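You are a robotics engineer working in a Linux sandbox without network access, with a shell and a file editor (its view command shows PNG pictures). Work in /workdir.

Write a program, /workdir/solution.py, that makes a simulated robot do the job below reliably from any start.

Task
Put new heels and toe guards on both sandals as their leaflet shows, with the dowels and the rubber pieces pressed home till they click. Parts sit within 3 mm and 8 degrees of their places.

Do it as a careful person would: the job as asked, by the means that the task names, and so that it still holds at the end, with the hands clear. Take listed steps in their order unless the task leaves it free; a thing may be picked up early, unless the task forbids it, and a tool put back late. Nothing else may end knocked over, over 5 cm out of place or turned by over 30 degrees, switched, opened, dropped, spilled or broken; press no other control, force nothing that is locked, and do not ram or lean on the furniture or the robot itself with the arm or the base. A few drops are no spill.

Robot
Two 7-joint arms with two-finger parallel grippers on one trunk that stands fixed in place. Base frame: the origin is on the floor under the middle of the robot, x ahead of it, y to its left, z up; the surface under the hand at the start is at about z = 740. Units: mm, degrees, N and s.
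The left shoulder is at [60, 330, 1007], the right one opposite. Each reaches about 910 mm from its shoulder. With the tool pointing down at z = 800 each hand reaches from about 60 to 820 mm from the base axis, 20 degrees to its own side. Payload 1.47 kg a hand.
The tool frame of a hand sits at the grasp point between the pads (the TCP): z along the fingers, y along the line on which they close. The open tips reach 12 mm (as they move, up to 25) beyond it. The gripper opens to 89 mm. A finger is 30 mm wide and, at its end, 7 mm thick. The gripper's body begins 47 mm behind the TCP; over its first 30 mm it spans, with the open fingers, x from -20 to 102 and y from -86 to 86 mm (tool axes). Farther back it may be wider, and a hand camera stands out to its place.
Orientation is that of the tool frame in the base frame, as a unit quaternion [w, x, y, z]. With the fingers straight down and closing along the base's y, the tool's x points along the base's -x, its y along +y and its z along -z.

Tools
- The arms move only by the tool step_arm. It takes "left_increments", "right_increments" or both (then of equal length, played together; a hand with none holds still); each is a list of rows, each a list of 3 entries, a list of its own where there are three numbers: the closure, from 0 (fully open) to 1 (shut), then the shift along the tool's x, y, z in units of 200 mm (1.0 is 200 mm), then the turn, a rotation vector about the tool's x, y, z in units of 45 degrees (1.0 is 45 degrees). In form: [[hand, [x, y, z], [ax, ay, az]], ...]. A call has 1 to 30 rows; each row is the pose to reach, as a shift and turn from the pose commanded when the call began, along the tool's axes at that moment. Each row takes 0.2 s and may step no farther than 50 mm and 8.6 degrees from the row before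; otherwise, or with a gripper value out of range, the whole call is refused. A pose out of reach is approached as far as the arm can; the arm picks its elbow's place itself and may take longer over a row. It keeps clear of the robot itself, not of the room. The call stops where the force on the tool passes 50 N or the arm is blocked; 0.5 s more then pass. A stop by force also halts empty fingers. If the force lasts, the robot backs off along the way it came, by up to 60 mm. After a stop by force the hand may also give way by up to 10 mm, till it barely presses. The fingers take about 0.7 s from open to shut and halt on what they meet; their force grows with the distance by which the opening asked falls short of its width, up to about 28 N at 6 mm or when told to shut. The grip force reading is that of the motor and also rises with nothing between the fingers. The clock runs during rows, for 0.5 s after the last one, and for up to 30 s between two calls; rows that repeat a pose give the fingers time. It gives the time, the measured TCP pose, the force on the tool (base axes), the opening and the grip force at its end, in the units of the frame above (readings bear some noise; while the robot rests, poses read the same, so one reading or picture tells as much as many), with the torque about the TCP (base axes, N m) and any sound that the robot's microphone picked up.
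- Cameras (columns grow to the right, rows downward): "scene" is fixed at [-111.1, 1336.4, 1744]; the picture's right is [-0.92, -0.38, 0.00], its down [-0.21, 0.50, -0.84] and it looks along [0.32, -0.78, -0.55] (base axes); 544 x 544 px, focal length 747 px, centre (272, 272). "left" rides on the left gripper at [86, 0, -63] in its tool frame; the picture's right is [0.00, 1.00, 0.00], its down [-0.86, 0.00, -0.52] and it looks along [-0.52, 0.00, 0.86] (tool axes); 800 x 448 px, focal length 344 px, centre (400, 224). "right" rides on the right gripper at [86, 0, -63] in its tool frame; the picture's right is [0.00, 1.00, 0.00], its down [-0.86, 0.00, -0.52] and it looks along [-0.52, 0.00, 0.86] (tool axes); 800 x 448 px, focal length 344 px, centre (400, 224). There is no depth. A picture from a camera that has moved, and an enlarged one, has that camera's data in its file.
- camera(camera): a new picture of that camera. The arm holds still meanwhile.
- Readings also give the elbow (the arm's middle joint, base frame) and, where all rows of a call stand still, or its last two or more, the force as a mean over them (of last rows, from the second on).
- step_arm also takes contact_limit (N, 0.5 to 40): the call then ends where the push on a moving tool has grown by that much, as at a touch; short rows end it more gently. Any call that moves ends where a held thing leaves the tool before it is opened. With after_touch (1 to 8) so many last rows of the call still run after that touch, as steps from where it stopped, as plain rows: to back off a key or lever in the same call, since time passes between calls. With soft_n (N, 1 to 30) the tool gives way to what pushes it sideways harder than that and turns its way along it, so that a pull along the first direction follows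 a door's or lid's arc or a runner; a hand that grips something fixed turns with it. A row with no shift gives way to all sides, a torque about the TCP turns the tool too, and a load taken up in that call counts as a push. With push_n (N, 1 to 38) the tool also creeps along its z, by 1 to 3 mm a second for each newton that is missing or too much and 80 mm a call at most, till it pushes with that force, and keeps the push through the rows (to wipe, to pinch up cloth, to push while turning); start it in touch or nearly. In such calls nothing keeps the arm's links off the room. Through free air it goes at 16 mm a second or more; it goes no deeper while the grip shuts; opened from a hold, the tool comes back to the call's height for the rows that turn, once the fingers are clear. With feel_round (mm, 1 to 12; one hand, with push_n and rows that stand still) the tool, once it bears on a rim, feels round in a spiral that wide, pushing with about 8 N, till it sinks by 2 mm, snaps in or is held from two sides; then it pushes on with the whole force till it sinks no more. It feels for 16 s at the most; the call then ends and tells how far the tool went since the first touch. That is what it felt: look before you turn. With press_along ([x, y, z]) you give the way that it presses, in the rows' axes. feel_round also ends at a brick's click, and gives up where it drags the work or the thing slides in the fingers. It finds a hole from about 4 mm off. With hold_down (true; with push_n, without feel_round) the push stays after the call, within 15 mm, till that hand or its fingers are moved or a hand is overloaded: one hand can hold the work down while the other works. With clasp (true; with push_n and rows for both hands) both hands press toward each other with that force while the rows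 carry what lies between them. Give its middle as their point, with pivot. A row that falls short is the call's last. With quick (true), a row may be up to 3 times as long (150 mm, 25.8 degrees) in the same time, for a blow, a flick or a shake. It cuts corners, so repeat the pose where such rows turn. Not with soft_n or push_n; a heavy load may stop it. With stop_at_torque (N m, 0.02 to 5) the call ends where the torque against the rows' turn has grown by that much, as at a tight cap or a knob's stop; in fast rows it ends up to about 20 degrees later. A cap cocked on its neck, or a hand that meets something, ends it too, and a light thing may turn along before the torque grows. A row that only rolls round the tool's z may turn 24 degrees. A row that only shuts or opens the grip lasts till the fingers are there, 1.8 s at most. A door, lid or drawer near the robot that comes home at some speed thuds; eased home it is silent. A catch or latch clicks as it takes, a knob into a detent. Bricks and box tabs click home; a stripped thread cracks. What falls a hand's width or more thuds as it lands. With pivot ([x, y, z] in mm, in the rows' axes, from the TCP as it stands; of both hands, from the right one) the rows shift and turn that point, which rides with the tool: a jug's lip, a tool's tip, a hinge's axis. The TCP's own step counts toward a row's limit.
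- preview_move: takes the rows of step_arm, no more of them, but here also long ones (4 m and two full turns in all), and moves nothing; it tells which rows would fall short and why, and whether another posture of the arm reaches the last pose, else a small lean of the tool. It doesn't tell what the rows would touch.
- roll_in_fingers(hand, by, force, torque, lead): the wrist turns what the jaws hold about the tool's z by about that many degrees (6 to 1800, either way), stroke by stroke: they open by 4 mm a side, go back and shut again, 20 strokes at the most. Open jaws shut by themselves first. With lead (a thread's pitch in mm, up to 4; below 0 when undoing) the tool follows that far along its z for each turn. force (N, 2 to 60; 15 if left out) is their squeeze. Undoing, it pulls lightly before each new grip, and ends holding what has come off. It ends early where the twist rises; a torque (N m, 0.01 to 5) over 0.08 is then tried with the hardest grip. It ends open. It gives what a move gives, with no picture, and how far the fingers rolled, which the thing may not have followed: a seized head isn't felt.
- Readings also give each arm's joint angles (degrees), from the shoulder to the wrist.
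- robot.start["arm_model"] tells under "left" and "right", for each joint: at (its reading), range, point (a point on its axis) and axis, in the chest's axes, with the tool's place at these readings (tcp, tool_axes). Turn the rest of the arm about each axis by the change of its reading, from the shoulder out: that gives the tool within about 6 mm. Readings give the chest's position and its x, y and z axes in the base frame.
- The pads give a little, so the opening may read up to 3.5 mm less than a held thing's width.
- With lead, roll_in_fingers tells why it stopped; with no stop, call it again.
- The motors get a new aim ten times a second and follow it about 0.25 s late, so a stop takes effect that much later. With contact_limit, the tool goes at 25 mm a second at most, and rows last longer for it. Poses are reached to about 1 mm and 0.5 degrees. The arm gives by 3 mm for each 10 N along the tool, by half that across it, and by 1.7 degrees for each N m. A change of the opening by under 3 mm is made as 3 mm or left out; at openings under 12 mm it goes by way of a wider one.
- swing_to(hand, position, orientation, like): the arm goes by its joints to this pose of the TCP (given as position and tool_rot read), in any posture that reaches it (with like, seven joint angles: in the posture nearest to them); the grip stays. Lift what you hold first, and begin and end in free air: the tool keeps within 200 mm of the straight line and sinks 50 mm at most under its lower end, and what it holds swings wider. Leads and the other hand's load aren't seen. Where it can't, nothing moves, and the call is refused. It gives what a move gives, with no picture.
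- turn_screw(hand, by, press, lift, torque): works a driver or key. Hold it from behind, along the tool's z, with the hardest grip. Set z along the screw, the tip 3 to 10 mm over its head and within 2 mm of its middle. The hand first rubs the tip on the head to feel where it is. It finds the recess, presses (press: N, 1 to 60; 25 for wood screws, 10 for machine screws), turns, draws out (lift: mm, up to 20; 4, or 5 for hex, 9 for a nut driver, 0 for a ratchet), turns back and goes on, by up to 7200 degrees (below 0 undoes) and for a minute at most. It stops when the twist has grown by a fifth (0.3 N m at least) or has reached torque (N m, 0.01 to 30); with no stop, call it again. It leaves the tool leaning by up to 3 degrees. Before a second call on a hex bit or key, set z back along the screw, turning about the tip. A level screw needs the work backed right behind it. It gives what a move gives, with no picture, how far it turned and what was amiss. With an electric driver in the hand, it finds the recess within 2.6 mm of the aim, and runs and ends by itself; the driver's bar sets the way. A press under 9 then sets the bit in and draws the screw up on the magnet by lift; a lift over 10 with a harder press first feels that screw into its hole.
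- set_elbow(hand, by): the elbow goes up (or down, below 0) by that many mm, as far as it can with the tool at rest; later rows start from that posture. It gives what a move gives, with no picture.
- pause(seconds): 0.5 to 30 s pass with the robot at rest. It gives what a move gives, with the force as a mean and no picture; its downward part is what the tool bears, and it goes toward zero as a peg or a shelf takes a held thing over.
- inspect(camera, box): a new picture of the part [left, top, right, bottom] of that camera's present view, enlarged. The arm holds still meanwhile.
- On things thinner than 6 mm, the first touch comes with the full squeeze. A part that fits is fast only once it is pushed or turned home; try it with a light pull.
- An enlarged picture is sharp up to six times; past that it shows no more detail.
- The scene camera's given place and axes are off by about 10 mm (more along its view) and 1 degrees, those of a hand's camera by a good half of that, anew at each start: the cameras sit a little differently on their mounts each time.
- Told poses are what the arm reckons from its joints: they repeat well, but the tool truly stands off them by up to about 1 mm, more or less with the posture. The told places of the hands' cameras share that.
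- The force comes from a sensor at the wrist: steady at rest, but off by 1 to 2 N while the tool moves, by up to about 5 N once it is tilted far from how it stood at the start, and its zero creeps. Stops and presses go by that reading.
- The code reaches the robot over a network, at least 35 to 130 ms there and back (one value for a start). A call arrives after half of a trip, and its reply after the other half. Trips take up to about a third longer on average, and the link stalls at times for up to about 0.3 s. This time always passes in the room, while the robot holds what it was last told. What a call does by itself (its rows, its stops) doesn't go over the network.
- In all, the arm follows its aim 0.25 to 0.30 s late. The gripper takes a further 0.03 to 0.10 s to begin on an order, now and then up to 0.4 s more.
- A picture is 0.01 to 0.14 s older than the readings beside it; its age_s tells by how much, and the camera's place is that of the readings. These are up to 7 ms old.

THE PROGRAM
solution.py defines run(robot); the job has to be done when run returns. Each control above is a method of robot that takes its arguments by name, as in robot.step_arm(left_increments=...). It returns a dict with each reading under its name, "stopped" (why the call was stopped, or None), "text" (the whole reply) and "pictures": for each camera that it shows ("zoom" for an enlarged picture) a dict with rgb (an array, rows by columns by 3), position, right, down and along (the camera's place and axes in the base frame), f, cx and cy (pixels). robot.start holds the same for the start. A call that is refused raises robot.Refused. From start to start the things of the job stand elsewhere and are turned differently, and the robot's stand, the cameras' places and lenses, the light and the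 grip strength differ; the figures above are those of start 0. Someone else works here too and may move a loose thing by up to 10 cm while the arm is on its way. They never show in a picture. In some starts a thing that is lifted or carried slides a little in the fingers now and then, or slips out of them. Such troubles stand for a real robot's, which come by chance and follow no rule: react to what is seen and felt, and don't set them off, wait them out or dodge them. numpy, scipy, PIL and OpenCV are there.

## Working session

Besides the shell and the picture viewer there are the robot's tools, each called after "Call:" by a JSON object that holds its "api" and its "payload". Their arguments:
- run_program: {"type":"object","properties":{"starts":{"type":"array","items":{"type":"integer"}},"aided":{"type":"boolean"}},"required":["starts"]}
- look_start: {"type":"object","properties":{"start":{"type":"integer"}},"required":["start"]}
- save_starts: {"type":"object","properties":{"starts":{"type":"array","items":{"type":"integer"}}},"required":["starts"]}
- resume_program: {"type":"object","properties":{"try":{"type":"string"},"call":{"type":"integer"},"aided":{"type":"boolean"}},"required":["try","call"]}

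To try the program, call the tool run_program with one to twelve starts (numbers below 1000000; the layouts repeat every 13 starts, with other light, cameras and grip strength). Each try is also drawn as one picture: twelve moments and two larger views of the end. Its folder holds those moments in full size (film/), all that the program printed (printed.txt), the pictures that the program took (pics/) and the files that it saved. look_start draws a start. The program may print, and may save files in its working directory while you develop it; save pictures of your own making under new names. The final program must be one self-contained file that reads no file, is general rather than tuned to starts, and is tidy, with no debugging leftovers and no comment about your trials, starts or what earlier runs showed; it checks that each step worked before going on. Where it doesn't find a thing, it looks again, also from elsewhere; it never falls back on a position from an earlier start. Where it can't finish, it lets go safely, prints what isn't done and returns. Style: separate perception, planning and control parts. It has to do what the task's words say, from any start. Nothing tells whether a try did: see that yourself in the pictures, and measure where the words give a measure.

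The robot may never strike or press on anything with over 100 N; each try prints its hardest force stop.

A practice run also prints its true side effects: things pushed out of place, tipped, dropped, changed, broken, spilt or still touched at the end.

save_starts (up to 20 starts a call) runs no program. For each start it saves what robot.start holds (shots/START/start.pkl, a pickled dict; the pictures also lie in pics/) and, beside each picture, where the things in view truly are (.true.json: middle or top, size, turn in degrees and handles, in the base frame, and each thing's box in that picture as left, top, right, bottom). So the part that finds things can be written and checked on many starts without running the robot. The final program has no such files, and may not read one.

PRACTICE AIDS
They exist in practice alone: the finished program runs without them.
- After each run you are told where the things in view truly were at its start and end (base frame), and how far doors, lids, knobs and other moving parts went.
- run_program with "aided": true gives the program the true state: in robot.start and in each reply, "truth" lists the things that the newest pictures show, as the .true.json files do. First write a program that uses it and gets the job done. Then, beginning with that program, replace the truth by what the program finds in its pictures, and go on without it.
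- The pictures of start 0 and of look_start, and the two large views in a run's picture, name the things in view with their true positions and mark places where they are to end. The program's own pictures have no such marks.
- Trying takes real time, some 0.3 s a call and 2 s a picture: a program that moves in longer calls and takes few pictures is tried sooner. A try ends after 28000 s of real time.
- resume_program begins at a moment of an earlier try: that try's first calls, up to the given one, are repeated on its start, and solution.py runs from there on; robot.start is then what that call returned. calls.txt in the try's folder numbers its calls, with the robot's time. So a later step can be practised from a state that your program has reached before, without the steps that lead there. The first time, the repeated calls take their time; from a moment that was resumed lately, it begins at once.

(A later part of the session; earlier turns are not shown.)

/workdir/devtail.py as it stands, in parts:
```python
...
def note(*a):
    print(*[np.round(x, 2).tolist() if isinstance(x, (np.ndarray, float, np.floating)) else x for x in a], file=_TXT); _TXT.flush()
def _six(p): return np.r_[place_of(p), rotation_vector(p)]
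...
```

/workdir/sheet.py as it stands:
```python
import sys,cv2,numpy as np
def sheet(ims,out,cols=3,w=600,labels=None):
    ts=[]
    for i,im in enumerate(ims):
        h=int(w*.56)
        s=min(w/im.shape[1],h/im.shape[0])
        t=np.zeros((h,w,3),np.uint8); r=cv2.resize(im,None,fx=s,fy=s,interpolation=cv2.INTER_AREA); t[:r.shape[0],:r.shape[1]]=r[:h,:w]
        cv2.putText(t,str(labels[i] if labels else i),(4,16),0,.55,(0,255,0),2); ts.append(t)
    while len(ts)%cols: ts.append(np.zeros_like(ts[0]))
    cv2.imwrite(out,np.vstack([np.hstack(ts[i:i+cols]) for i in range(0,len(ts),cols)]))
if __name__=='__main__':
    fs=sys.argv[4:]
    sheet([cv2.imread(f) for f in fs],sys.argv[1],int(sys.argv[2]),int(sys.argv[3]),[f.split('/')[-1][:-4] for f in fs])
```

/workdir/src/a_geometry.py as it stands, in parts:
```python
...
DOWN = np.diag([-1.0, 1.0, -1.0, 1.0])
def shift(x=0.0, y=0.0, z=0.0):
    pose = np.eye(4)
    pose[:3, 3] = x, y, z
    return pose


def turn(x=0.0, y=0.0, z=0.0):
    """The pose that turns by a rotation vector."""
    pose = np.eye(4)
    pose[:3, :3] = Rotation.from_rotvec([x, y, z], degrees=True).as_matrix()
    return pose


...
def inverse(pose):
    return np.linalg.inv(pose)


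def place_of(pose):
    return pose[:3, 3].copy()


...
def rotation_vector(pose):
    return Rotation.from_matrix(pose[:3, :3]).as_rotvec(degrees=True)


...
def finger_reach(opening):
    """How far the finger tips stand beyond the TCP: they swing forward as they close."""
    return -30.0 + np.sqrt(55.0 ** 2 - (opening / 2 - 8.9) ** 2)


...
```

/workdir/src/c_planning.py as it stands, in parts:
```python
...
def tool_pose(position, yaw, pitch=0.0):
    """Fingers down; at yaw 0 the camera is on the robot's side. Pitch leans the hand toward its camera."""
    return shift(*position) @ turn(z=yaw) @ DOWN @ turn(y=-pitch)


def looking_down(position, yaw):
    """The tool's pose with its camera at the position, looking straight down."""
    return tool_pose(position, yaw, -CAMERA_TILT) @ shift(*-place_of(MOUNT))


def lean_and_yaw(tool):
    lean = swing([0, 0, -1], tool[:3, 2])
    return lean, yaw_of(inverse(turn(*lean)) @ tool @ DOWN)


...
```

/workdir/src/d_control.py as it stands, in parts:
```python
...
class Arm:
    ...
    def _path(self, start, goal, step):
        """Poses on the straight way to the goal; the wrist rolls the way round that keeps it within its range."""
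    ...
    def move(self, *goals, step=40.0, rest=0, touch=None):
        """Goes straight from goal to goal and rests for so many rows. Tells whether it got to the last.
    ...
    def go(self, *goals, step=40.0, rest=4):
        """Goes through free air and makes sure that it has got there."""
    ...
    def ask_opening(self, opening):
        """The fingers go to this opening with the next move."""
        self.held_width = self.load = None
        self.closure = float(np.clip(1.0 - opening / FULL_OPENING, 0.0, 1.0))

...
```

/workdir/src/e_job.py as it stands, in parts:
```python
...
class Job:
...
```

```bash
cd /workdir; cat src/c_planning.py src/d_control.py
```

```text
# =============================================================================
# Planning
# =============================================================================

TRAVEL_HEIGHT = 200.0
SWING_HEIGHT = 280.0
ROUGH = 6.0  # a plan that costs more is only good for laying a part elsewhere

Grasp = namedtuple("Grasp", "held width cost")
Plan = namedtuple("Plan", "arm held width opening target cost")


def tool_pose(position, yaw, pitch=0.0):
    """Fingers down; at yaw 0 the camera is on the robot's side. Pitch leans the hand toward its camera."""
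    return shift(*position) @ turn(z=yaw) @ DOWN @ turn(y=-pitch)


def looking_down(position, yaw):
    """The tool's pose with its camera at the position, looking straight down."""
    return tool_pose(position, yaw, -CAMERA_TILT) @ shift(*-place_of(MOUNT))


def lean_and_yaw(tool):
    lean = swing([0, 0, -1], tool[:3, 2])
    return lean, yaw_of(inverse(turn(*lean)) @ tool @ DOWN)


def poses_agree(a, b, distance, angle):
    difference = inverse(a) @ b
    return np.linalg.norm(place_of(difference)) < distance and np.linalg.norm(rotation_vector(difference)) < angle


def raised_to(pose, z):
    return placed_at(pose, (*pose[:2, 3], max(z, pose[2, 3])))


class Reach:
    """Which poses of the tool an arm can take, from the lengths of its links."""

    def __init__(self, model, chest):
        points, tool_z = np.array(model["point"], float), np.array(model["tool_axes"], float)[2]
        hand = model["tcp"] - points[4]
        self.shoulder = points[0] + chest
        self.length = np.linalg.norm(points[3] - points[1]) + np.linalg.norm(points[4] - points[3])
        self.hand_length = np.dot(hand, tool_z)
        self.wrist_offset = np.linalg.norm(np.cross(hand, tool_z))

    def bearing(self, tool):
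        x, y = tool[:2, 3] - self.shoulder[:2]
        return np.degrees(np.arctan2(y, x))

    def roll(self, tool):
        """How far the wrist is rolled, from 0 to 360; it cannot pass through 0."""
        return (lean_and_yaw(tool)[1] - self.bearing(tool)) % 360.0

    def slack(self, tool):
        """By how many mm the arm could still stretch."""
        x, y, z = carry(inverse(tool), self.shoulder)
        return self.length - np.hypot(np.hypot(x, y) - self.wrist_offset, z + self.hand_length)

    def strain(self, *tools):
        """A cost for poses near the arm's limits; infinite beyond them."""
        slack = min(self.slack(tool) for tool in tools)
        roll = min(180.0 - abs(self.roll(tool) - 180.0) for tool in tools)
        return np.inf if slack < 6.0 or roll < 18.0 else 0.08 * max(30.0 - slack, 0.0) + 0.05 * max(35.0 - roll, 0.0)


class Bench:
    """What is known of the things on the table."""

    def __init__(self, stand):
        self.stand = stand
        self.leaflet = None
        self.tape = None
        self.loose = []
        self.fitted = []

    @property
    def table_z(self):
        return self.stand[2, 3] - SEAT_HEIGHT

    @property
    def travel_z(self):
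        return self.table_z + TRAVEL_HEIGHT

    def site(self, kind, y):
        return self.stand @ shift(kind.site[0], y, kind.site[1])

    def without(self, *parts):
        bench = copy(self)
        bench.loose = [part for part in self.loose if part not in parts]
        return bench

    def solids(self, but=None):
        bodies = STAND_SOLIDS + ([] if self.leaflet is None else [carry(inverse(self.stand) @ self.leaflet, LEAFLET_SOLID)])
        return ([Solid(carry(self.stand, body)) for body in bodies]
                + [part.solid for part in self.loose + self.fitted if part is not but])

    def clearance(self, tool, opening, solids):
        """How near the hand comes to anything; it comes straight down, so nothing is nearer on its way."""
        points = carry(tool, hand_points(round(opening)))
        return -1.0 if points[:, 2].min() < self.table_z else min(solid.distance(points) for solid in solids)

    def trespass(self, tool, opening):
        """A cost for reaching low over the tape, where someone else's things stand."""
        if self.tape is None:
            return 0.0
        _, y, z = carry(inverse(self.stand) @ tool, hand_points(round(opening))).T
        depth = np.minimum(y - self.tape - 20.0, 15.0 - z).max()
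        return np.inf if depth > 40.0 else 0.12 * max(depth, 0.0)


def finger_pose(point, yaw, pitch, width):
    """The tool's pose with the fingers' lower edge over the point and their lowest corner at its height."""
    aside = min(abs(pitch), 20.0) / 2
    rise = (FINGER_HALF_WIDTH - aside) * np.sin(np.radians(abs(pitch)))
    return shift(z=rise) @ tool_pose(point, yaw, pitch) @ shift(-aside * np.sign(pitch), 0, -finger_reach(width))


def pinches(kind):
    """Where two fingers hold a flat part without turning it: (the middle between them, yaw, width, cost)."""
    outline = kind.shape.corners[:, :2]
    size = np.ptp(outline, axis=0)
    for yaw in (90, 270):
        yield (kind.shape.middle[0], 0.0), yaw, size[0], 0.0
    for yaw in () if kind is GUARD else (0, 180):
        yield (3.0, 0.0), yaw, size[1], 1.5
    for yaw in range(0, 360, 5):
        closing = turn(z=yaw)[:2, 1]
        first, second = outline[(outline @ closing).argmin()], outline[(outline @ closing).argmax()]
        skew = angle_between(np.r_[second - first, 0], np.r_[closing, 0])
        if skew < 13.0 and (kind is GUARD or 20 < yaw % 90 < 70) and abs(closing[1]) > 0.3:
            yield (first + second) / 2, yaw, np.dot(second - first, closing), ROUGH + 0.15 * skew


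def grasps_of(part):
    """The ways to take the part, the best first; each has the part's pose in the tool's axes."""
    kind, grasps = part.kind, []
    if kind is DOWEL:
        for yaw, aside in product(range(0, 360, 15), (-4.0, 4.0)):
            tool = finger_pose((0, 0, kind.grip), yaw, 0.0, 10.0) @ shift(-aside)
            grasps.append(Grasp(inverse(tool), 10.0, 0.5 * (aside > 0)))
    else:
        stances = [(pitch, 0.0) for pitch in range(-35, 36, 5)] + [(0, -7.0), (0, 7.0)]
        for (middle, yaw, width, cost), (pitch, aside) in product(pinches(kind), stances):
            tool = finger_pose((*middle, kind.grip), yaw, pitch, width) @ shift(aside)
            grasps.append(Grasp(inverse(tool), width, cost + 0.1 * abs(pitch) + 0.15 * abs(aside)))
    return sorted(grasps, key=lambda grasp: grasp.cost)


def crowding(clearance):
    return np.inf if clearance < 2.5 else 0.3 * max(9.0 - clearance, 0.0)


def pick_options(bench, arms, part, grasp, solids):
    """A plan, still without a target, for each arm that can take the part with this grasp."""
    tool = part.pose @ inverse(grasp.held)
    strains = [arm.reach.strain(tool, raised_to(tool, bench.travel_z))
               + 0.02 * max(arm.sign * (bench.stand[1, 3] - part.middle[1]) - 90.0, 0.0) for arm in arms]
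    if min(strains) == np.inf:
        return []
    openings = [min(grasp.width + play, FULL_OPENING) for play in (16, 9)]
    cost, opening = min((crowding(bench.clearance(tool, opening, solids)) + bench.trespass(tool, opening)
                         + 0.2 * (openings[0] - opening), opening) for opening in openings)
    return [Plan(arm, grasp.held, grasp.width, opening, None, grasp.cost + cost + strain)
            for arm, strain in zip(arms, strains) if cost + strain < np.inf]


def placing_cost(bench, plan, target, solids):
    tool = target @ inverse(plan.held)
    strain = plan.arm.reach.strain(tool, raised_to(tool, bench.travel_z))
    if strain == np.inf or bench.clearance(shift(z=6.0) @ tool, plan.width + 8, solids) < 2.5:
        return np.inf
    return strain


def plan_transfer(bench, arms, part, target, limit=np.inf):
    """The best plan to bring the part to the target in one grasp; None if there is none that costs under the limit."""
    solids = bench.solids(but=part)
    best = None
    for grasp in grasps_of(part):
        for plan in pick_options(bench, arms, part, grasp, solids) if grasp.cost < limit else ():
            targets = [target]
            if part.kind is DOWEL:
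                facing = lean_and_yaw(target @ inverse(plan.held))[1] - yaw_of(target)
                targets = [target @ turn(z=yaw - facing) for yaw in (90, 270)]
            for spun in targets if plan.cost < limit else ():
                cost = plan.cost + placing_cost(bench, plan, spun, solids)
                if cost < limit:
                    best, limit = plan._replace(target=spun, cost=cost), cost - 0.01
    return best


def plan_relocation(bench, arms, part, target):
    """A plan to lay the part on a free spot beside the stand from which it can be taken well; or None."""
    solids = bench.solids(but=part)
    options = sorted((plan for grasp in grasps_of(part) for plan in pick_options(bench, arms, part, grasp, solids)),
                     key=lambda plan: plan.cost)
    spots = [bench.stand @ shift(x, side * y, -SEAT_HEIGHT) @ turn(z=yaw)
             for x in range(-120, 181, 30) for y in (170, 200) for side in (1, -1) for yaw in (0, 180, 90, 270)]
    for spot in sorted(spots, key=lambda pose: gap(pose, part.pose)) if options else ():
        laid = Part(part.kind, spot)
        if min(solid.distance(carry(spot, skin(part.kind.shape.corners, 8.0))) for solid in solids) < 15.0:
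            continue
        plan = next((plan for plan in options[:12] if placing_cost(bench, plan, spot, solids) < np.inf), None)
        if plan is not None and plan_transfer(bench.without(part), arms, laid, target, ROUGH - 1.0):
            return plan._replace(target=spot)
    return None


def look_pose(bench, plan, part):
    """A pose over the grasp that is well clear of everything and from which the part shows."""
    solids = bench.solids(but=part)
    tool = part.pose @ inverse(plan.held)
    rim = carry(part.pose, part.kind.shape.corners)
    rim = rim[rim[:, 2] > part.middle[2]]
    for back, height in product((0, 40, 80), range(70, 180, 15)):
        pose = shift(z=height) @ tool @ shift(-back)
        eye = place_of(pose @ plan.arm.mount)
        if (np.mean(np.any([solid.hides(eye, rim) for solid in solids], axis=0)) < 0.2
                and plan.arm.reach.strain(pose) < np.inf
                and min(bench.clearance(placed_at(tool, place), plan.opening, solids)
                        for place in (place_of(pose), (*tool[:2, 3], pose[2, 3]))) > 12.0):
            return pose
    return raised_to(tool, bench.travel_z)


def plan_press(bench, arms, point, opening, but=None):
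    """The arm and pose with which the finger tips best press down on the point; parted tips stand side by side."""
    solids = bench.solids(but)
    yaws = (90, 270) if opening else (0, 90, 180, 270)
    options = []
    for arm, yaw, pitch in product(arms, yaws, (0, 10, -10, 20, -20, 30, -30)):
        tool = tool_pose(point, yaw, pitch) @ shift(-FINGER_HALF_WIDTH * np.sign(pitch), 0, -finger_reach(opening))
        turning = abs(arm.reach.roll(tool) - arm.reach.roll(arm.aim))
        cost = arm.reach.strain(tool, raised_to(tool, bench.travel_z)) + 0.1 * abs(pitch) + 0.002 * turning
        options.append((cost + 0.5 * arms.index(arm), arm, tool))
    for cost, arm, tool in sorted(options, key=lambda option: option[0]):
        if cost < np.inf and bench.clearance(shift(z=6.0) @ tool, opening, solids) > 2.5:
            return arm, tool
    raise Trouble("no hand can press there")

# =============================================================================
# Control
# =============================================================================

class Arm:
    """One arm with its gripper and camera. It keeps track of the pose last commanded, its aim."""

    SIDEWAYS_GIVE = 0.3  # mm for each N

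    def __init__(self, robot, side, readings):
        self.robot, self.side, self.readings = robot, side, readings
        self.sign = 1 if side == "left" else -1
        self.reach = Reach(robot.start["arm_model"][side], robot.start["chest position"])
        self.aim = self.pose
        self.closure = 1.0 - min(self.opening / FULL_OPENING, 1.0)
        self.held_width = None
        self.load = None  # the part in the fingers, with its pose in the tool's axes
        self.sounds = []
        self.mount = MOUNT
        self.stand = None
        self.idle_force = self.force

    @property
    def pose(self):
        w, x, y, z = self.readings[self.side + "_tool_rot"]
        pose = shift(*self.readings[self.side + "_position"])
        pose[:3, :3] = Rotation.from_quat([x, y, z, w]).as_matrix()
        return pose

    @property
    def force(self):
        return np.array(self.readings[self.side + "_wrist_force"], float)

    @property
    def push(self):
        return (self.force - self.idle_force)[2]

    @property
    def opening(self):
        return float(self.readings[self.side + "_grip_width"])

    @property
    def joints(self):
        return self.readings[self.side + "_joint angles"]

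    def _path(self, start, goal, step):
        """Poses on the straight way to the goal; the wrist rolls the way round that keeps it within its range."""
        (lean0, yaw0), (lean1, yaw1) = lean_and_yaw(start), lean_and_yaw(goal)
        present = 180.0 + self.sign * self.joints[6]
        rolled = present + wrap(self.reach.roll(self.aim) - present) if start is self.aim else self.reach.roll(start)
        sweep = wrap(self.reach.bearing(goal) - self.reach.bearing(start))
        roll = wrap(yaw1 - yaw0)
        if abs(roll) > 20.0 or not -20.0 < rolled + roll - sweep < 380.0:
            roll = self.reach.roll(goal) - rolled + sweep
        way = place_of(goal) - place_of(start)
        count = int(max(np.linalg.norm(way) / step, np.hypot(roll, np.linalg.norm(lean1 - lean0)) / 7.5)) + 1
        return [shift(*(place_of(start) + t * way)) @ turn(*(lean0 + t * (lean1 - lean0)))
                @ turn(z=yaw0 + t * roll) @ DOWN for t in np.arange(1, count + 1) / count]

    def _heed(self, reply):
        """Takes in a reply of the robot. Tells whether the call ran to its end."""
        self.readings.update(reply)
        self.sounds += [line for line in reply["text"].splitlines() if line.startswith("heard")]
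        if self.held_width and (self.opening < 0.5 * self.held_width or "left the tool" in (reply["stopped"] or "")):
            self.held_width = self.load = None
            self.aim = self.pose
            raise Slipped("it left the fingers")
        return not reply["stopped"]

    def _play(self, poses, **options):
        """One call of step_arm. Tells whether it ran to its end."""
        start, back = self.aim, inverse(self.aim)
        rows = [[self.closure, (place_of(back @ pose) / 200).tolist(), (rotation_vector(back @ pose) / 45).tolist()]
                for pose in poses]
        self.aim = poses[-1]
        if self._heed(self.robot.step_arm(**{self.side + "_increments": rows}, **options)):
            return True
        way = place_of(poses[-1]) - place_of(start)
        done = np.dot(place_of(self.pose) - place_of(start), way) / max(np.dot(way, way), 1e-6)
        on_line = placed_at(start, place_of(start) + done * way)
        self.aim = on_line if poses_agree(on_line, self.pose, 1.5, 1.0) else self.pose
        return False

    def raise_elbow(self):
        """Brings the elbow back up where it has wandered off to the side on the arm's ways."""
        across = turn(z=self.reach.bearing(self.aim))[:3, 1]
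        for _ in range(3):
            if abs(np.dot(self.readings[self.side + "_elbow"] - self.reach.shoulder, across)) > 75.0:
                self._heed(self.robot.set_elbow(hand=self.side, by=300))
                note("ELBOW", self.joints, _six(inverse(self.aim) @ self.pose))

    def swing(self, goal, joints=None):
        """Goes by its joints to a pose high in free air; without joints to go by, in its plainest posture."""
        if joints is None:
            joints = [-self.sign * self.reach.bearing(goal), 0, 0, 110, 0, 75, self.sign * (self.reach.roll(goal) - 180)]
        x, y, z, w = Rotation.from_matrix(goal[:3, :3]).as_quat().tolist()
        self._heed(self.robot.swing_to(hand=self.side, position=place_of(goal).tolist(), orientation=[w, x, y, z],
                                       like=[float(angle) for angle in joints]))
        note("SWING", _six(inverse(goal) @ self.pose), self.joints)
        self.aim = goal if poses_agree(goal, self.pose, 2.0, 1.5) else self.pose
        self.idle_force = self.force

    def move(self, *goals, step=40.0, rest=0, touch=None):
        """Goes straight from goal to goal and rests for so many rows. Tells whether it got to the last.

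        With touch it goes only till the push has grown by so many N.
        """
        path = [pose for start, goal in zip((self.aim,) + goals, goals) for pose in self._path(start, goal, step)]
        calls = [path[k:k + 22] for k in range(0, len(path), 22)]
        calls[-1] += [path[-1]] * rest
        options = {} if touch is None else {"contact_limit": touch}
        return all(self._play(poses, **options) for poses in calls)

    def go(self, *goals, step=40.0, rest=4):
        """Goes through free air and makes sure that it has got there."""
        for _ in range(3):
            if not self.move(*goals, step=step, rest=rest) or np.linalg.norm(self.force - self.idle_force) > 6.0:
                raise Trouble("the %s hand met something on its way" % self.side)
            if not poses_agree(self.pose, goals[-1], 1.5, 1.0):
                self._play([self.aim] * 3)
            if poses_agree(self.pose, goals[-1], 2.0, 1.5):
                self.idle_force = self.force
                return
            note("SHORT", _six(inverse(goals[-1]) @ self.pose), self.joints)
            self.aim, goals = self.pose, goals[-1:]
        raise OutOfReach("the %s hand does not get to %s" % (self.side, np.round(place_of(goals[-1]))))

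    def travel(self, goal, z, rest=4):
        """Goes up to the height z, across and down to the goal; it lingers at the corners so as not to cut them."""
        over, onto = raised_to(self.aim, z), raised_to(goal, z)
        try:
            self.go(over, over, onto, onto, goal, rest=rest)
        except OutOfReach:
            self.move(raised_to(self.pose, TABLE_Z + SWING_HEIGHT))
            self.swing(raised_to(goal, TABLE_Z + SWING_HEIGHT))
            self.go(goal, rest=rest)
        self.raise_elbow()

    def ask_opening(self, opening):
        """The fingers go to this opening with the next move."""
        self.held_width = self.load = None
        self.closure = float(np.clip(1.0 - opening / FULL_OPENING, 0.0, 1.0))

    def set_opening(self, opening):
        self.ask_opening(opening)
        self._play([self.aim])

    def grip(self, width, opening):
        """Shuts the fingers on a thing of about this width, or else opens them again."""
        self.set_opening(0.0)
        found = self.opening
        if not width - 5.0 < found < width + 3.0:
            self.set_opening(opening)
            raise Trouble("the fingers shut to %.1f mm, not to %.1f" % (found, width))
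        self.held_width = found

    def let_go(self):
        self.set_opening(self.opening + 10.0)

    def _lower(self, line, step):
        """One step down the vertical through the pose. Tells whether the arm could follow.

        The arm strays as it gives under a load; the step undoes that, but yields to a push from the side.
        """
        unforced = shift(*-self.SIDEWAYS_GIVE * (self.force - self.idle_force)[:2]) @ self.pose
        stray = 0.8 * (line[:2, 3] - unforced[:2, 3])
        twist = 0.6 * rotation_vector(line @ inverse(self.pose))
        aim = placed_at(turn(*twist) @ self.aim, place_of(self.aim) + (*stray, -step))
        return self.move(aim) and self.pose[2, 3] - aim[2, 3] < 5.0 + 1.2 * self.push

    def press(self, line, limit, depth, step=2.0):
        """Pushes down the vertical through the pose, till a click, the limit of force or that depth under it."""
        while not self.clicked and self.push < limit and self.height_over(line) > -depth:
            if not self._lower(line, step):
                return
        if self.clicked and self.push < limit:
            self._lower(line, 2.0)

    def height_over(self, pose):
        return self.pose[2, 3] - pose[2, 3]

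    def ease(self, line):
        """Takes the load off, on the vertical through the pose."""
        self.move(placed_at(line, (*line[:2, 3], self.pose[2, 3] + 0.3)), step=4.0, rest=1)

    def rise(self, by):
        """Goes straight up from wherever it is, whatever it has touched."""
        self.move(shift(z=by) @ self.pose, step=12.0)
        self.idle_force = self.force

    @property
    def clicked(self):
        return any("snap" in sound or "click" in sound for sound in self.sounds)

    def look(self):
        picture = self.robot.camera(camera=self.side)["pictures"][self.side]
        return View(picture, place_of(self.pose), self.opening, self.mount)
```

```bash
cd /workdir; cat src/e_job.py; cat devtail.py build.py; ls ex runs; cat ex/drop.py
```

```text
# =============================================================================
# The job
# =============================================================================

STEPS = [(DOWEL, y) for y in HOLE_PLACES[:, 1]] + [(kind, y) for kind in FLAT_KINDS for y in SANDAL_Y]
NUDGES = ((0, 0), (0, 0), (0, 1.5), (0, -1.5), (1.5, 0), (-1.5, 0))


class Job:
    def __init__(self, robot):
        readings = dict(robot.start)
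        self.robot = robot
        self.arms = self.left, self.right = [Arm(robot, side, readings) for side in ("left", "right")]
        self.bench = None
        self.working = None

    # ----- getting one's bearings

    def park(self, arm):
        yaw = lean_and_yaw(arm.aim)[1]
        rest = tool_pose((450, 500 * arm.sign, 1020), yaw)
        if arm.reach.strain(rest) > 0:
            rest = tool_pose(place_of(rest), arm.reach.bearing(rest) + np.clip(arm.reach.roll(arm.aim), 45, 315))
        arm.travel(rest, rest[2, 3], rest=0)

    def use(self, arm):
        """Gives this arm the room over the stand."""
        if arm is not self.working:
            self.park(self.right if arm is self.left else self.left)
            self.working = arm
        if arm.stand is not None:
            self.bench.stand = arm.stand

    def locate_stand(self):
        for arm in self.arms:
            stand = find_stand(View(self.robot.start["pictures"][arm.side], place_of(arm.pose), arm.opening, MOUNT), TABLE_Z)
            if stand is not None:
                return stand
        for x, y in product((400, 500, 300), (0, -120, 120)):
            arm = self.left if y > 0 else self.right
            self.use(arm)
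            arm.travel(looking_down((x, y, TABLE_Z + 380), 0), TABLE_Z + 280)
            stand = find_stand(arm.look(), TABLE_Z)
            if stand is not None:
                return stand
        raise Trouble("the sandals' stand is not to be seen")

    def calibrate(self, arm):
        """Looks at the heel holes from all sides to learn where the camera sits and the stand stands."""
        self.use(arm)
        sightings = []
        for yaw, pitch, aside in ((0, 15, 0), (0, -15, 40), (90, -10, -50), (180, 10, -30), (180, -25, 40), (270, -10, 50)):
            arm.go(tool_pose(place_of(self.bench.stand), yaw * arm.sign, pitch) @ shift(0, aside * arm.sign, -120))
            view = arm.look()
            sightings.append((view, find_holes(view, self.bench.stand, 35.0)))
        arm.mount, arm.stand, misfit = calibrate(sightings, self.bench.stand)
        note("CAL", arm.side, [len(h) for _, h in sightings], _six(inverse(MOUNT) @ arm.mount), _six(arm.stand), misfit)
        self.bench.stand = arm.stand

    def look_down(self, arm, x, y, yaw, height=300.0):
        """A view from straight over a place given on the stand's axes."""
        self.use(arm)
        arm.ask_opening(FULL_OPENING)
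        arm.travel(looking_down(carry(self.bench.stand, (x, y, height - SEAT_HEIGHT)), yaw), self.bench.travel_z)
        return arm.look()

    def take_stock(self, view, kinds, area):
        """Brings the list of loose things up to date with what the view shows of an area on the stand's axes."""
        bench = self.bench
        x, y = bench.stand[:2, 3]
        for kind in kinds:
            fits = find_loose(view, kind, bench.table_z, np.add(area, (x, x, y, y)), bench.without(*bench.loose).solids())
            room = (1 if kind is RACK else 2) - sum(part.kind is kind for part in bench.fitted)
            found = [Part(kind, fit.pose) for fit in fits]
            kept = [part for part in bench.loose if part.kind is kind
                    and all(gap(part.pose, other.pose) > 25 for other in found)
                    and view.shows(carry(part.pose, kind.shape.corners)).mean() < 0.8]
            bench.loose = [part for part in bench.loose if part.kind is not kind] + (found + kept)[:room]
            note("STOCK", kind.name, [(np.round(_six(f.pose)[[0, 1, 5]], 1).tolist(), round(f.support, 2)) for f in fits], len(kept))

    def survey_side(self, arm):
        view = self.look_down(arm, 50, 180 * arm.sign, 270 * arm.sign)
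        self.take_stock(view, FLAT_KINDS, (-200, 300, *sorted((100 * arm.sign, 300 * arm.sign))))
        return view

    def survey_rack(self):
        bench = self.bench
        view = self.look_down(self.left, -110, 0, 0, 280.0)
        self.take_stock(view, [RACK], (-220, -20, -160, 160))
        bench.loose = [part for part in bench.loose if part.kind is not DOWEL]
        for rack in [part for part in bench.loose if part.kind is RACK]:
            self.left.travel(tool_pose(rack.middle + (0, 0, 130), 0.0, 10.0), bench.travel_z)
            fits = find_dowels(self.left.look(), rack.pose)
            note("DOWELS", [round(f.support, 2) for f in fits])
            bench.loose += [Part(DOWEL, rack.pose @ shift(x, 0, RACK_FLOOR)) for x, fit in zip(RACK_SLOTS, fits) if fit.support > 0.5]

    def get_bearings(self):
        self.bench = Bench(self.locate_stand())
        views = []
        for arm in (self.right, self.left):
            self.calibrate(arm)
            views.append(self.survey_side(arm))
        self.bench.leaflet = find_leaflet(views, self.bench.stand)
        self.bench.tape = find_tape(views[1], self.bench.stand)
        note("LEAFLET", _six(self.bench.leaflet), "tape", self.bench.tape)
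        self.survey_rack()

    # ----- taking a part

    def choose(self, kind, site):
        """The part to take next and the plan for it."""
        parts = [part for part in self.bench.loose if part.kind is kind]
        arms = [self.left] if kind is DOWEL else self.arms
        options = [(plan_transfer(self.bench, arms, part, site, ROUGH), part) for part in parts]
        options = [(plan, part) for plan, part in options if plan is not None]
        if options:
            return min(options, key=lambda option: option[0].cost), False
        for part in parts:
            plan = plan_relocation(self.bench, self.arms, part, site)
            if plan is not None:
                return (plan, part), True
        raise Trouble("no %s is to be had" % kind.name)

    def sight(self, view, part):
        """Where the part lies now; None if it is gone from there."""
        bench = self.bench
        view = view.behind(bench.solids(but=part))
        if part.kind is DOWEL:
            fit = fit_standing_dowel(view, part.pose, RACK.height - RACK_FLOOR, 3.0)
            note("SIGHT", part.kind.name, _six(fit.pose), fit.support)
            middle = carry(fit.pose, (0, 0, 45))
            return placed_at(part.pose, (*middle[:2], bench.table_z + RACK_FLOOR)) if fit.support > 0.5 else None
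        fit = refit_loose(view, part.kind, placed_at(part.pose, (*part.pose[:2, 3], bench.table_z)))
        note("SIGHT", part.kind.name, _six(fit.pose), fit.support, tint_of(view, part.kind, fit.pose))
        return fit.pose if fit.support > 0.6 else None

    def take(self, plan, part):
        bench, arm = self.bench, plan.arm
        self.use(arm)
        arm.ask_opening(plan.opening)
        arm.travel(look_pose(bench, plan, part), bench.travel_z)
        pose = self.sight(arm.look(), part)
        if pose is None:
            bench.loose.remove(part)
            raise Trouble("the %s is no longer where it was" % part.kind.name)
        part.pose = pose
        tool = pose @ inverse(plan.held)
        arm.go(raised_to(tool, arm.aim[2, 3]), rest=0)
        if not arm.move(tool, step=5.0, touch=4.0) and arm.height_over(tool) > 2.0:
            raise Trouble("something is in the fingers' way to the %s" % part.kind.name)
        bench.loose.remove(part)
        arm.grip(plan.width, plan.opening)
        arm.load = Part(part.kind, inverse(arm.pose) @ pose)
        arm.go(shift(z=25.0) @ arm.aim, step=10.0, rest=0)

    def lay_down(self, arm, target):
        kind = arm.load.kind
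        tool = target @ inverse(arm.load.pose)
        arm.travel(shift(z=70.0) @ tool, self.bench.travel_z, rest=0)
        arm.move(tool, step=5.0, touch=3.0)
        arm.let_go()
        self.bench.loose.append(Part(kind, target))
        arm.rise(50.0)

    # ----- putting it in its place

    def aim_at(self, view, kind, y):
        """Where a part of this kind has to enter, from the hole, dowels or pins that the view shows."""
        site = self.bench.site(kind, y)
        if kind is DOWEL:
            return fit_hole(view, site)
        if kind is GUARD:
            return fit_pins(view, site)
        hidden = DOWEL_LENGTH - kind.entry
        fits = [fit_standing_dowel(view, self.bench.site(DOWEL, y + side * HOLE_Y), hidden, 4.0) for side in (1, -1)]
        tops = [top_of(fit.pose) for fit in fits]
        note("TOPS", [carry(inverse(site), top).round(2).tolist() for top in tops], [round(f.support, 2) for f in fits])
        across = tops[0] - tops[1]
        pose = shift(*np.mean(tops, 0)[:2], site[2, 3]) @ turn(z=np.degrees(np.arctan2(-across[0], across[1])))
        return Fit(pose, min(fit.support for fit in fits))

    def line_up(self, arm, spin, y):
        """Looks at the part in the fingers and at its place. Returns how it is held and where it has to go."""
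        kind = arm.load.kind
        site = self.bench.site(kind, y)
        tool = site @ spin @ inverse(arm.load.pose)
        back = turn(z=lean_and_yaw(tool)[1])[:3, 0] * (15.0 if kind is DOWEL else 45.0)
        stance = shift(*back) @ shift(z=DOWEL_LENGTH + 20.0 if kind is DOWEL else kind.entry + 25.0) @ tool
        arm.travel(stance, min(self.bench.travel_z, stance[2, 3] + (60.0 if gap(arm.aim, tool) > 20.0 else 0.0)))
        view = arm.look()
        grip = fit_held(view, kind, arm.load.pose)
        target = self.aim_at(view.behind([Part(kind, view.tool @ grip.pose).solid]), kind, y)
        note("HELD", _six(inverse(arm.load.pose) @ grip.pose), grip.support, "TARGET", _six(inverse(site) @ target.pose), target.support)
        if not poses_agree(grip.pose, arm.load.pose, 3.0, 4.0):
            arm.load.pose = grip.pose
        return grip.pose, target.pose if target.support > 0.55 else site

    def enter(self, arm, tool):
        """Lowers the part into its hole or onto its dowels or pins. Tells whether it went in."""
        kind = arm.load.kind
        inside = max(kind.entry - 8.0, 0.0)
        arm.go(raised_to(tool, arm.aim[2, 3]), shift(z=kind.entry + 12.0) @ tool, step=15.0, rest=2)
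        arm.sounds.clear()
        note("GOAL", _six(tool), "entry z", tool[2, 3] + kind.entry)
        arm.move(shift(z=inside) @ tool, step=3.0, touch=3.0)
        touched = arm.height_over(tool)
        arm.press(tool, 7.0, -inside - 1.0, step=1.5)
        if kind is DOWEL:  # it sinks a little under a light push once it is in the hole
            return arm.height_over(tool) < max(touched - 2.2, inside + 1.0)
        return arm.height_over(tool) < inside + 4.5

    def push_on(self, arm, held, tool):
        """Pushes the part down as far as the fingers' grip allows. Tells whether it is safe to let go."""
        kind = arm.load.kind
        if not kind.clicks:
            arm.move(shift(z=-2.0) @ tool, step=3.0, touch=4.0)
            arm.press(tool, 18.0, -1.5)
        else:
            arm.press(tool, 26.0, 2.5)
        note("END", arm.clicked, arm.height_over(tool), arm.push)
        home = arm.clicked if kind.clicks else abs(arm.height_over(tool)) < 1.6
        arm.ease(tool)
        if home:
            return True
        view = arm.look()
        x, y, z = place_of(view.tool @ fit_held(view, kind, held).pose) - place_of(tool @ held)
        note("UNSURE", x, y, z)
        return np.hypot(x, y) < 3.5 and z < (7.5 if kind is DOWEL else 4.8)

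    def set_on(self, arm, spin, y):
        """Puts the part in the fingers in its place and lets go. Tells whether it clicked."""
        kind = arm.load.kind
        for nudge in NUDGES:
            held, target = self.line_up(arm, spin, y)
            tool = target @ shift(*nudge) @ spin @ inverse(held)
            if self.enter(arm, tool):
                if kind in HEEL_KINDS:  # the dowels have play and follow
                    tool = self.bench.site(kind, y) @ spin @ inverse(held)
                if self.push_on(arm, held, tool):
                    arm.let_go()
                    arm.rise(55.0)
                    return arm.clicked
            note("BLOCKED", arm.height_over(tool), arm.force - arm.idle_force)
            arm.ease(tool)
            arm.rise(max(kind.entry - arm.height_over(tool), 0.0) + 15.0)
        raise Trouble("the %s does not go on" % kind.name)

    def sits(self, kind, y):
        """Tells from a look whether a part sits at its site, and whether it is all the way down."""
        arm, site = self.working, self.bench.site(kind, y)
        fit = fit_on_site(arm.look(), kind, site)
        note("INSPECT", kind.name, _six(inverse(site) @ fit.pose), fit.support, carry(inverse(site) @ fit.pose, (0, 0, kind.height)))
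        return fit.support > 0.6, fit.pose[2, 3] - site[2, 3] < 2.5

    def press_home(self, part):
        """Presses on the part with the finger tips, and makes sure that it ends at its height."""
        kind = part.kind
        top = carry(part.pose, (0, 0, kind.height))
        opening = 0.0 if kind.clicks else 20.0
        arm, tool = plan_press(self.bench, sorted(self.arms, key=lambda arm: arm is not self.working), top, opening, part)
        self.use(arm)
        arm.ask_opening(opening)
        arm.travel(shift(z=kind.entry + 15.0) @ tool, top[2] + kind.entry + 45.0)
        arm.sounds.clear()
        note("PRESS", _six(tool))
        arm.move(shift(z=-3.0) @ tool, step=3.0, touch=3.0)
        arm.press(tool, 38.0 if kind.clicks else 20.0, 3.5, step=3.0)
        height = arm.height_over(tool)
        note("END", arm.clicked, height, arm.push)
        arm.ease(tool)
        arm.rise(kind.entry + 30.0)
        if not (arm.clicked or abs(height) < 2.2):
            raise Trouble("the %s is %.1f mm off its height" % (kind.name, height))

    def fit(self, kind, y):
        for _ in range(4):
            try:
                site = self.bench.site(kind, y)
                (plan, part), aside = self.choose(kind, site)
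                note("PLAN", kind.name, y, plan.arm.side, _six(part.pose), lean_and_yaw(plan.target @ inverse(plan.held)), plan.cost, aside)
                self.take(plan, part)
                if aside:
                    self.lay_down(plan.arm, plan.target)
                    continue
                clicked = self.set_on(plan.arm, placed_at(inverse(site) @ plan.target, (0, 0, 0)), y)
                there, down = self.sits(kind, y)
                part = Part(kind, self.bench.site(kind, y))
                if not (there and down and clicked == kind.clicks):
                    self.press_home(part)
                self.bench.fitted.append(part)
                return
            except Trouble as trouble:
                note("TROUBLE", trouble)
                print(kind.name, y, trouble)
                arm = self.working
                if arm.load is not None or isinstance(trouble, Slipped):
                    arm.rise(40.0)
                    arm.look()
                    raise
                arm.rise(40.0)
                self.survey_rack() if kind is DOWEL else self.survey_side(self.left if kind in (LIFT, BLOCK) else self.right)
        raise Trouble("gave up")


def run(robot):
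    job = Job(robot)
    job.get_bearings()
    for kind, y in STEPS:
        checkpoint(job)
        job.fit(kind, y)
    job.park(job.working)
# ---- development only: records what happens
import pickle as _pickle, time as _time, traceback as _tb, sys as _sys
_LOG = {"calls": [], "views": [], "fits": []}
_TXT = open("trace.txt", "w")
def note(*a):
    print(*[np.round(x, 2).tolist() if isinstance(x, (np.ndarray, float, np.floating)) else x for x in a], file=_TXT); _TXT.flush()
def _six(p): return np.r_[place_of(p), rotation_vector(p)]
class _Rec:
    def __init__(s, robot):
        s._r = robot; s.start = robot.start; s.Refused = robot.Refused; s.n = 0; s.k = 0; s.truth = robot.start.get("truth")
        for k, p in robot.start.get("pictures", {}).items(): p["n"] = 0; p["name"] = k; p["k"] = 0
        _LOG["rec"] = s
    def __getattr__(s, name):
        def call(**k):
            r = getattr(s._r, name)(**k); s.n += 1
            for kk, p in r.get("pictures", {}).items(): s.k += 1; p["n"] = s.n; p["name"] = kk; p["k"] = s.k
            if r.get("truth") is not None: s.truth = r["truth"]
            _LOG["calls"].append((s.n, name, k, {a: b for a, b in r.items() if a != "pictures"}))
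            if name == "step_arm":
                h = "left" if "left_increments" in k else "right"
                ex = [l[:110] for l in r["text"].split("\n") if not l.startswith(("left", "right", "chest", "clock", "truth"))]
                note("   #%d" % s.n, h[0], len(k[h + "_increments"]), r["clock"], r[h + "_position"], "F", r[h + "_wrist_force"], "w", r[h + "_grip_width"], "j7", r[h + "_joint angles"][6], ex or "")
            else: note("   #%d" % s.n, name, k)
            return r
        return call
_view_init = View.__init__
def _vi(self, picture, tcp, opening, mount, *a):
    _view_init(self, picture, tcp, opening, mount, *a)
    self.n = len(_LOG["views"])
    _LOG["views"].append(dict(picture={k: v for k, v in picture.items() if k != "rgb"}, tcp=tcp, opening=opening, mount=mount,
                              truth=_LOG["rec"].truth, caller=[f.name for f in _tb.extract_stack()[-6:-1]]))
View.__init__ = _vi
_fit_shape = fit_shape
def fit_shape(view, shape, pose, freedom, *a, **k):
    f = _fit_shape(view, shape, pose, freedom, *a, **k)
    pts = shape.edges(carry(inverse(f.pose), view.eye))[0]
    w = carry(f.pose, pts)
    _LOG["fits"].append(dict(view=view.n, start=pose, pose=f.pose, support=f.support, freedom=freedom, px=np.float32(view.project(w[view.shows(w)])),
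                             caller=_sys._getframe(1).f_code.co_name))
    return f
_run = run
def run(robot):
    t = _time.time()
    try:
        (globals().get("experiment") or _run)(_Rec(robot))
    except Exception:
        _tb.print_exc(file=_TXT); _TXT.flush(); print("EXC", repr(_sys.exc_info()[1]), [f.name for f in _tb.extract_tb(_sys.exc_info()[2])][2:])
    finally:
        _LOG["pictures"] = _LOG["rec"].k; n = _LOG.pop("rec").n
        _pickle.dump(_LOG, open("log.pkl", "wb"))
        print("calls", n, "real", round(_time.time() - t))
def _freeze(o):
    if isinstance(o, Kind): return ("__kind", o.name)
    if isinstance(o, _Rec): return ("__robot",)
    if isinstance(o, (Arm, Bench, Part, Reach, Job)): return ("__obj", id(o), type(o).__name__, {k: _freeze(v) for k, v in o.__dict__.items() if k != "readings"})
    if isinstance(o, list): return [_freeze(x) for x in o]
    if isinstance(o, dict): return {k: _freeze(v) for k, v in o.items()}
    return o
def _thaw(o, robot, readings, seen):
    if isinstance(o, tuple) and o and isinstance(o[0], str):
        if o[0] == "__kind": return {k.name: k for k in (DOWEL, RACK) + FLAT_KINDS}[o[1]]
        if o[0] == "__robot": return robot
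        if o[0] == "__obj":
            if o[1] not in seen:
                x = seen[o[1]] = object.__new__(globals()[o[2]])
                x.__dict__.update({k: _thaw(v, robot, readings, seen) for k, v in o[3].items()})
                if o[2] == "Arm": x.readings = readings
            return seen[o[1]]
    if isinstance(o, list): return [_thaw(x, robot, readings, seen) for x in o]
    if isinstance(o, dict): return {k: _thaw(v, robot, readings, seen) for k, v in o.items()}
    return o
def checkpoint(job):
    n = _LOG["rec"].n
    _LOG.setdefault("checkpoints", {})[n] = _freeze(job); note("CHECKPOINT", n)
def restore(robot, folder, n):
    robot.n = n
    return _thaw(_pickle.load(open("/workdir/runs/%s/log.pkl" % folder, "rb"))["checkpoints"][n], robot, dict(robot.start), {})
import sys,glob
parts=sorted(glob.glob('/workdir/src/[a-z]_*.py'))
text=''.join(open(p).read().rstrip('\n')+'\n\n' for p in parts).rstrip('\n')+'\n'
open('/workdir/prog.py','w').write(text)
if len(sys.argv)>1:
    text+='\n\n'+open('/workdir/devtail.py').read()
    for extra in sys.argv[2:]: text+='\n\n'+open(extra).read()
open('/workdir/solution.py','w').write(text)
print(len(text.splitlines()),'lines')
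ex:
drop.py
e1.py
feel.py

runs:
002_start0
003_start0
004_start0
005_start0
006_start0
007_start0
008_start0
009_start0
010_start0
010_start10
011_start1
011_start10
011_start11
011_start3
011_start4
011_start6
011_start7
011_start8
012_start0
013_start0
014_start0
015_start1
015_start2
015_start3
015_start4
015_start5
015_start6
016_start5
017_start0
017_start1
017_start5
018_start10
018_start11
018_start12
018_start13
018_start19
018_start4
018_start5
018_start7
018_start8
018_start9
019_start1
019_start12
019_start3
019_start6
019_start7
def experiment(robot):
    rng = np.random.default_rng(int(robot.start["left_position"][0] * 10))
    job = Job(robot); job.get_bearings(); bench = job.bench
    for kind, y in STEPS:
        try:
            site = bench.site(kind, y)
            (plan, part), aside = job.choose(kind, site)
            job.take(plan, part); arm = plan.arm
            top = raised_to(arm.aim, bench.travel_z); end = raised_to(plan.target @ inverse(plan.held), bench.travel_z)
            path = arm._path(top, end, 20.0); t = rng.uniform(-0.5, 1.0)
            if t < 0: arm.go(raised_to(arm.aim, bench.travel_z + 150 * t), rest=0)
            else: arm.go(top, path[int(t * len(path))], rest=0)
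            arm.ask_opening(arm.opening + 14); arm.move(shift(*rng.uniform(-15, 15, 2)) @ arm.aim, step=5.0, rest=3)
            note("DROP", kind.name, round(t, 2), _six(arm.pose)[:3])
        except Trouble as e:
            note("TROUBLE", e); job.working.rise(40.0)
    checkpoint(job)
    seen = {}
    for arm, x, y in ((job.left, -100, 0), (job.left, -100, 170), (job.left, 30, 170), (job.left, 160, 170), (job.left, 30, 0), (job.left, 160, 0),
                      (job.right, -100, -170), (job.right, 30, -170), (job.right, 160, -170)):
        job.look_down(arm, x, y, 270 * arm.sign)
        for t in robot.truth:
            if t["name"] in [k.name for k in FLAT_KINDS + (DOWEL,)]: seen[t["name"], tuple(t["centre"])] = t
    for (name, c), t in sorted(seen.items(), key=lambda item: item[0][1][1]):
        note("REST", name, np.array(c) - place_of(bench.stand) + (0, 0, 75), "tilt", t["tilt"], "yaw", t["yaw"], np.array(t["foot_top_z"]) - 740)
        if c[2] < 700: continue
        arm = job.left if c[1] > bench.stand[1, 3] - 30 else job.right
        job.use(arm)
        for yaw in (90, 200):
            try:
                arm.travel(tool_pose((c[0], c[1], max(c[2] + 90, 890)), yaw * arm.sign, -5), bench.travel_z); arm.look()
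            except Trouble as e: note("TROUBLE", e)
```

```bash
cd /workdir; cat off.py vw.py tr.sh nt.sh; for s in 1 3 6 7 12; do grep CHECKPOINT runs/019_start$s/trace.txt; done; ls runs/019_start1 runs/019_start1/film | head -30
```

```text
"""offline helpers"""
import pickle,glob,cv2,sys,numpy as np
sys.path.insert(0,'/workdir')
import prog as P
from sheet import sheet
np.set_printoptions(precision=2,suppress=True,linewidth=200)
class Run:
    def __init__(s,d):
        s.d=d=glob.glob(f'/workdir/runs/{d}')[0]; s.log=pickle.load(open(d+'/log.pkl','rb'))
        fs=[f for f in glob.glob(d+'/pics/*.png') if not f.split('/')[-1].startswith('000')]
        fs.sort(key=lambda f:int(f.split('/')[-1].split('_')[0]))
        s.fs=fs[len(fs)-s.log['pictures']:]; s.n=len(s.log['views'])
    def file(s,i):
        p=s.log['views'][i]['picture']
        return s.fs[p['k']-1] if p['k'] else f"{s.d}/pics/000_{p['name']}.png"
    def view(s,i,mount=None):
        v=s.log['views'][i]; p=dict(v['picture'],rgb=cv2.imread(s.file(i))[...,::-1])
        w=P.View(p,v['tcp'],v['opening'],v['mount'] if mount is None else mount); w.truth=v['truth']; w.call=p['n']; w.caller=v['caller']
        return w
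    def overlay(s,i,last=4,minsup=0):
        im=cv2.imread(s.file(i)); fits=[f for f in s.log['fits'] if f['view']==i and f['support']>=minsup][-last:]
        for f in fits:
            c=(0,255,0) if f['support']>.5 else (0,0,255)
            dots(im,f['px'],c)
            if len(f['px']): cv2.putText(im,'%.2f'%f['support'],tuple(int(x) for x in f['px'].min(0)),0,.5,c,1)
        return im
def dots(im,px,c=(0,255,0)):
    for u,v in px:
        if abs(u)<5000 and abs(v)<5000: cv2.circle(im,(int(round(u*8)),int(round(v*8))),7,c,-1,cv2.LINE_AA,3)
def draw(im,view,shape,pose,c=(0,255,0)):
    w=P.carry(pose,shape.edges(P.carry(P.inverse(pose),view.eye))[0]); dots(im,view.project(w[view.shows(w)]),c)
def bgr(view): return np.ascontiguousarray(np.uint8(view.rgb[...,::-1]))
def six(p): return np.r_[P.place_of(p),P.rotation_vector(p)]
"""vw.py run [caller-substring or indices] -> sheet of overlays in /tmp/o.png"""
from off import *
r=Run(sys.argv[1])
if len(sys.argv)==2:
    for i,v in enumerate(r.log['views']): print(i,v['picture']['n'],v['picture']['name'],v['caller'][-3:-1],end=' | ')
    sys.exit()
ids=[]
for a in sys.argv[2].split(','):
    ids+= [int(a)] if a.lstrip('-').isdigit() else [i for i,v in enumerate(r.log['views']) if a in v['caller']]
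last=int(sys.argv[3]) if len(sys.argv)>3 else 3
cols=int(sys.argv[4]) if len(sys.argv)>4 else 2
ims=[r.overlay(i%r.n,last) if last else cv2.imread(r.file(i%r.n)) for i in ids]
sheet(ims,'/tmp/o.png',min(cols,len(ims)),800 if cols<=2 else 1600//cols,[str(i) for i in ids])
#!/bin/bash
# tr.sh run from to
awk -v a="#$2 " -v b="#$3 " 'index($0,a){f=1} f{print} index($0,b){exit}' /workdir/runs/$1/trace.txt | sed -e "s/'stopped in row \([0-9]*\).*force on the tool changed[^']*'/touch \1/" -e 's/np.float64//' -e 's/array//' -e 's/^ *//' -e "s/ {'camera.*//" | cut -c1-${4:-170}
#!/bin/bash
grep -v '^   #' /workdir/runs/$1/trace.txt | grep -E "$2" | sed -e 's/np.float64//' -e 's/array//' -e 's/\(\.[0-9][0-9]\)[0-9]*/\1/g' -e 's/, / /g' | cut -c1-${3:-150}
CHECKPOINT 145
CHECKPOINT 137
CHECKPOINT 143
CHECKPOINT 134
CHECKPOINT 140
runs/019_start1:
calls.txt
film
film.png
log.pkl
pics
printed.txt
solution.py
trace.txt

runs/019_start1/film:
00_0s.png
01_21s.png
02_50s.png
03_69s.png
04_92s.png
05_116s.png
06_137s.png
07_172s.png
08_207s.png
09_246s.png
10_313s.png
11_351s.png
```

View /workdir/start0/pics/000_scene.png

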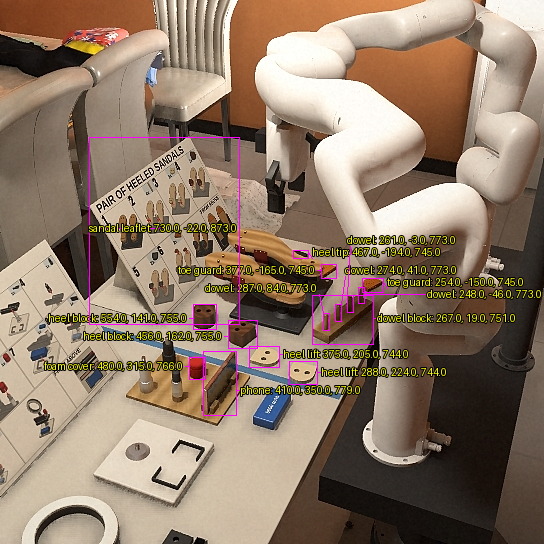

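```bash
cd /workdir; cat > ex/hand.py <<'EOF'
def side_pose(arm, point, lean, yaw):
    # hand leans toward its own side by lean
    return shift(*point) @ turn(x=-arm.sign * lean) @ turn(z=yaw) @ DOWN
def preview(arm, goal):
    back = inverse(arm.aim); path = arm._path(arm.aim, goal, 40.0)
    path = [path[k] for k in np.unique(np.linspace(0, len(path) - 1, 28).astype(int))]
    rows = [[arm.closure, (place_of(back @ p) / 200).tolist(), (rotation_vector(back @ p) / 45).tolist()] for p in path]
    t = _time.time()
    try:
        r = arm.robot.preview_move(**{arm.side + "_increments": rows})
        return {k: v for k, v in r.items() if k != "pictures"}, round(_time.time() - t, 1)
    except arm.robot.Refused as e: return "REFUSED", e
def experiment(robot):
    job = Job(robot); L, R = job.arms
    P0 = np.array([400.0, 0, 1020])
    for arm in job.arms:
        arm.go(tool_pose((400, 250 * arm.sign, 1060), 0 if False else lean_and_yaw(arm.aim)[1]))
        arm.go(tool_pose((400, 250 * arm.sign, 1060), 90 * arm.sign))
        note("J", arm.side, arm.joints)
    note("PV", preview(L, looking_down((280, 160, 1040), 270)))
    for lean in (45, 90):
        for yaw in (0, 90, 180, 270):
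            note("PV", lean, yaw, preview(L, side_pose(L, P0 + (0, 80, 0), lean, yaw))[0]["text"][:400])
    for lean, ya, yb in ((90, 90, 180), (90, 180, 270), (45, 90, 180), (45, 180, 270)):
        try:
            for arm, yaw in ((L, ya), (R, yb)):
                arm.ask_opening(54 if arm is L else 68)
                g = side_pose(arm, P0, lean, yaw)
                arm.go(g @ shift(z=-finger_reach(54) - 90))
                note("J", lean, yaw, arm.side, arm.joints, arm.readings[arm.side + "_elbow"], arm.force)
            L.go(side_pose(L, P0, lean, ya) @ shift(z=-finger_reach(54) + (3 if lean == 90 else 10)))
            g = side_pose(R, P0, lean, yb) @ shift(z=-finger_reach(54) + (3 if lean == 90 else -10))
            ok = R.move(g, step=5.0, touch=4.0)
            note("MEET", lean, ok, _six(inverse(g) @ R.pose), L.joints, R.joints, R.force, L.force)
            robot.camera(camera="scene")
            R.move(g @ shift(z=-80), step=20.0)
            L.move(L.aim @ shift(z=-80), step=20.0)
        except Trouble as e:
            note("TROUBLE", e)
EOF
python3 build.py dev ex/hand.py
```

```text
1595 lines
```

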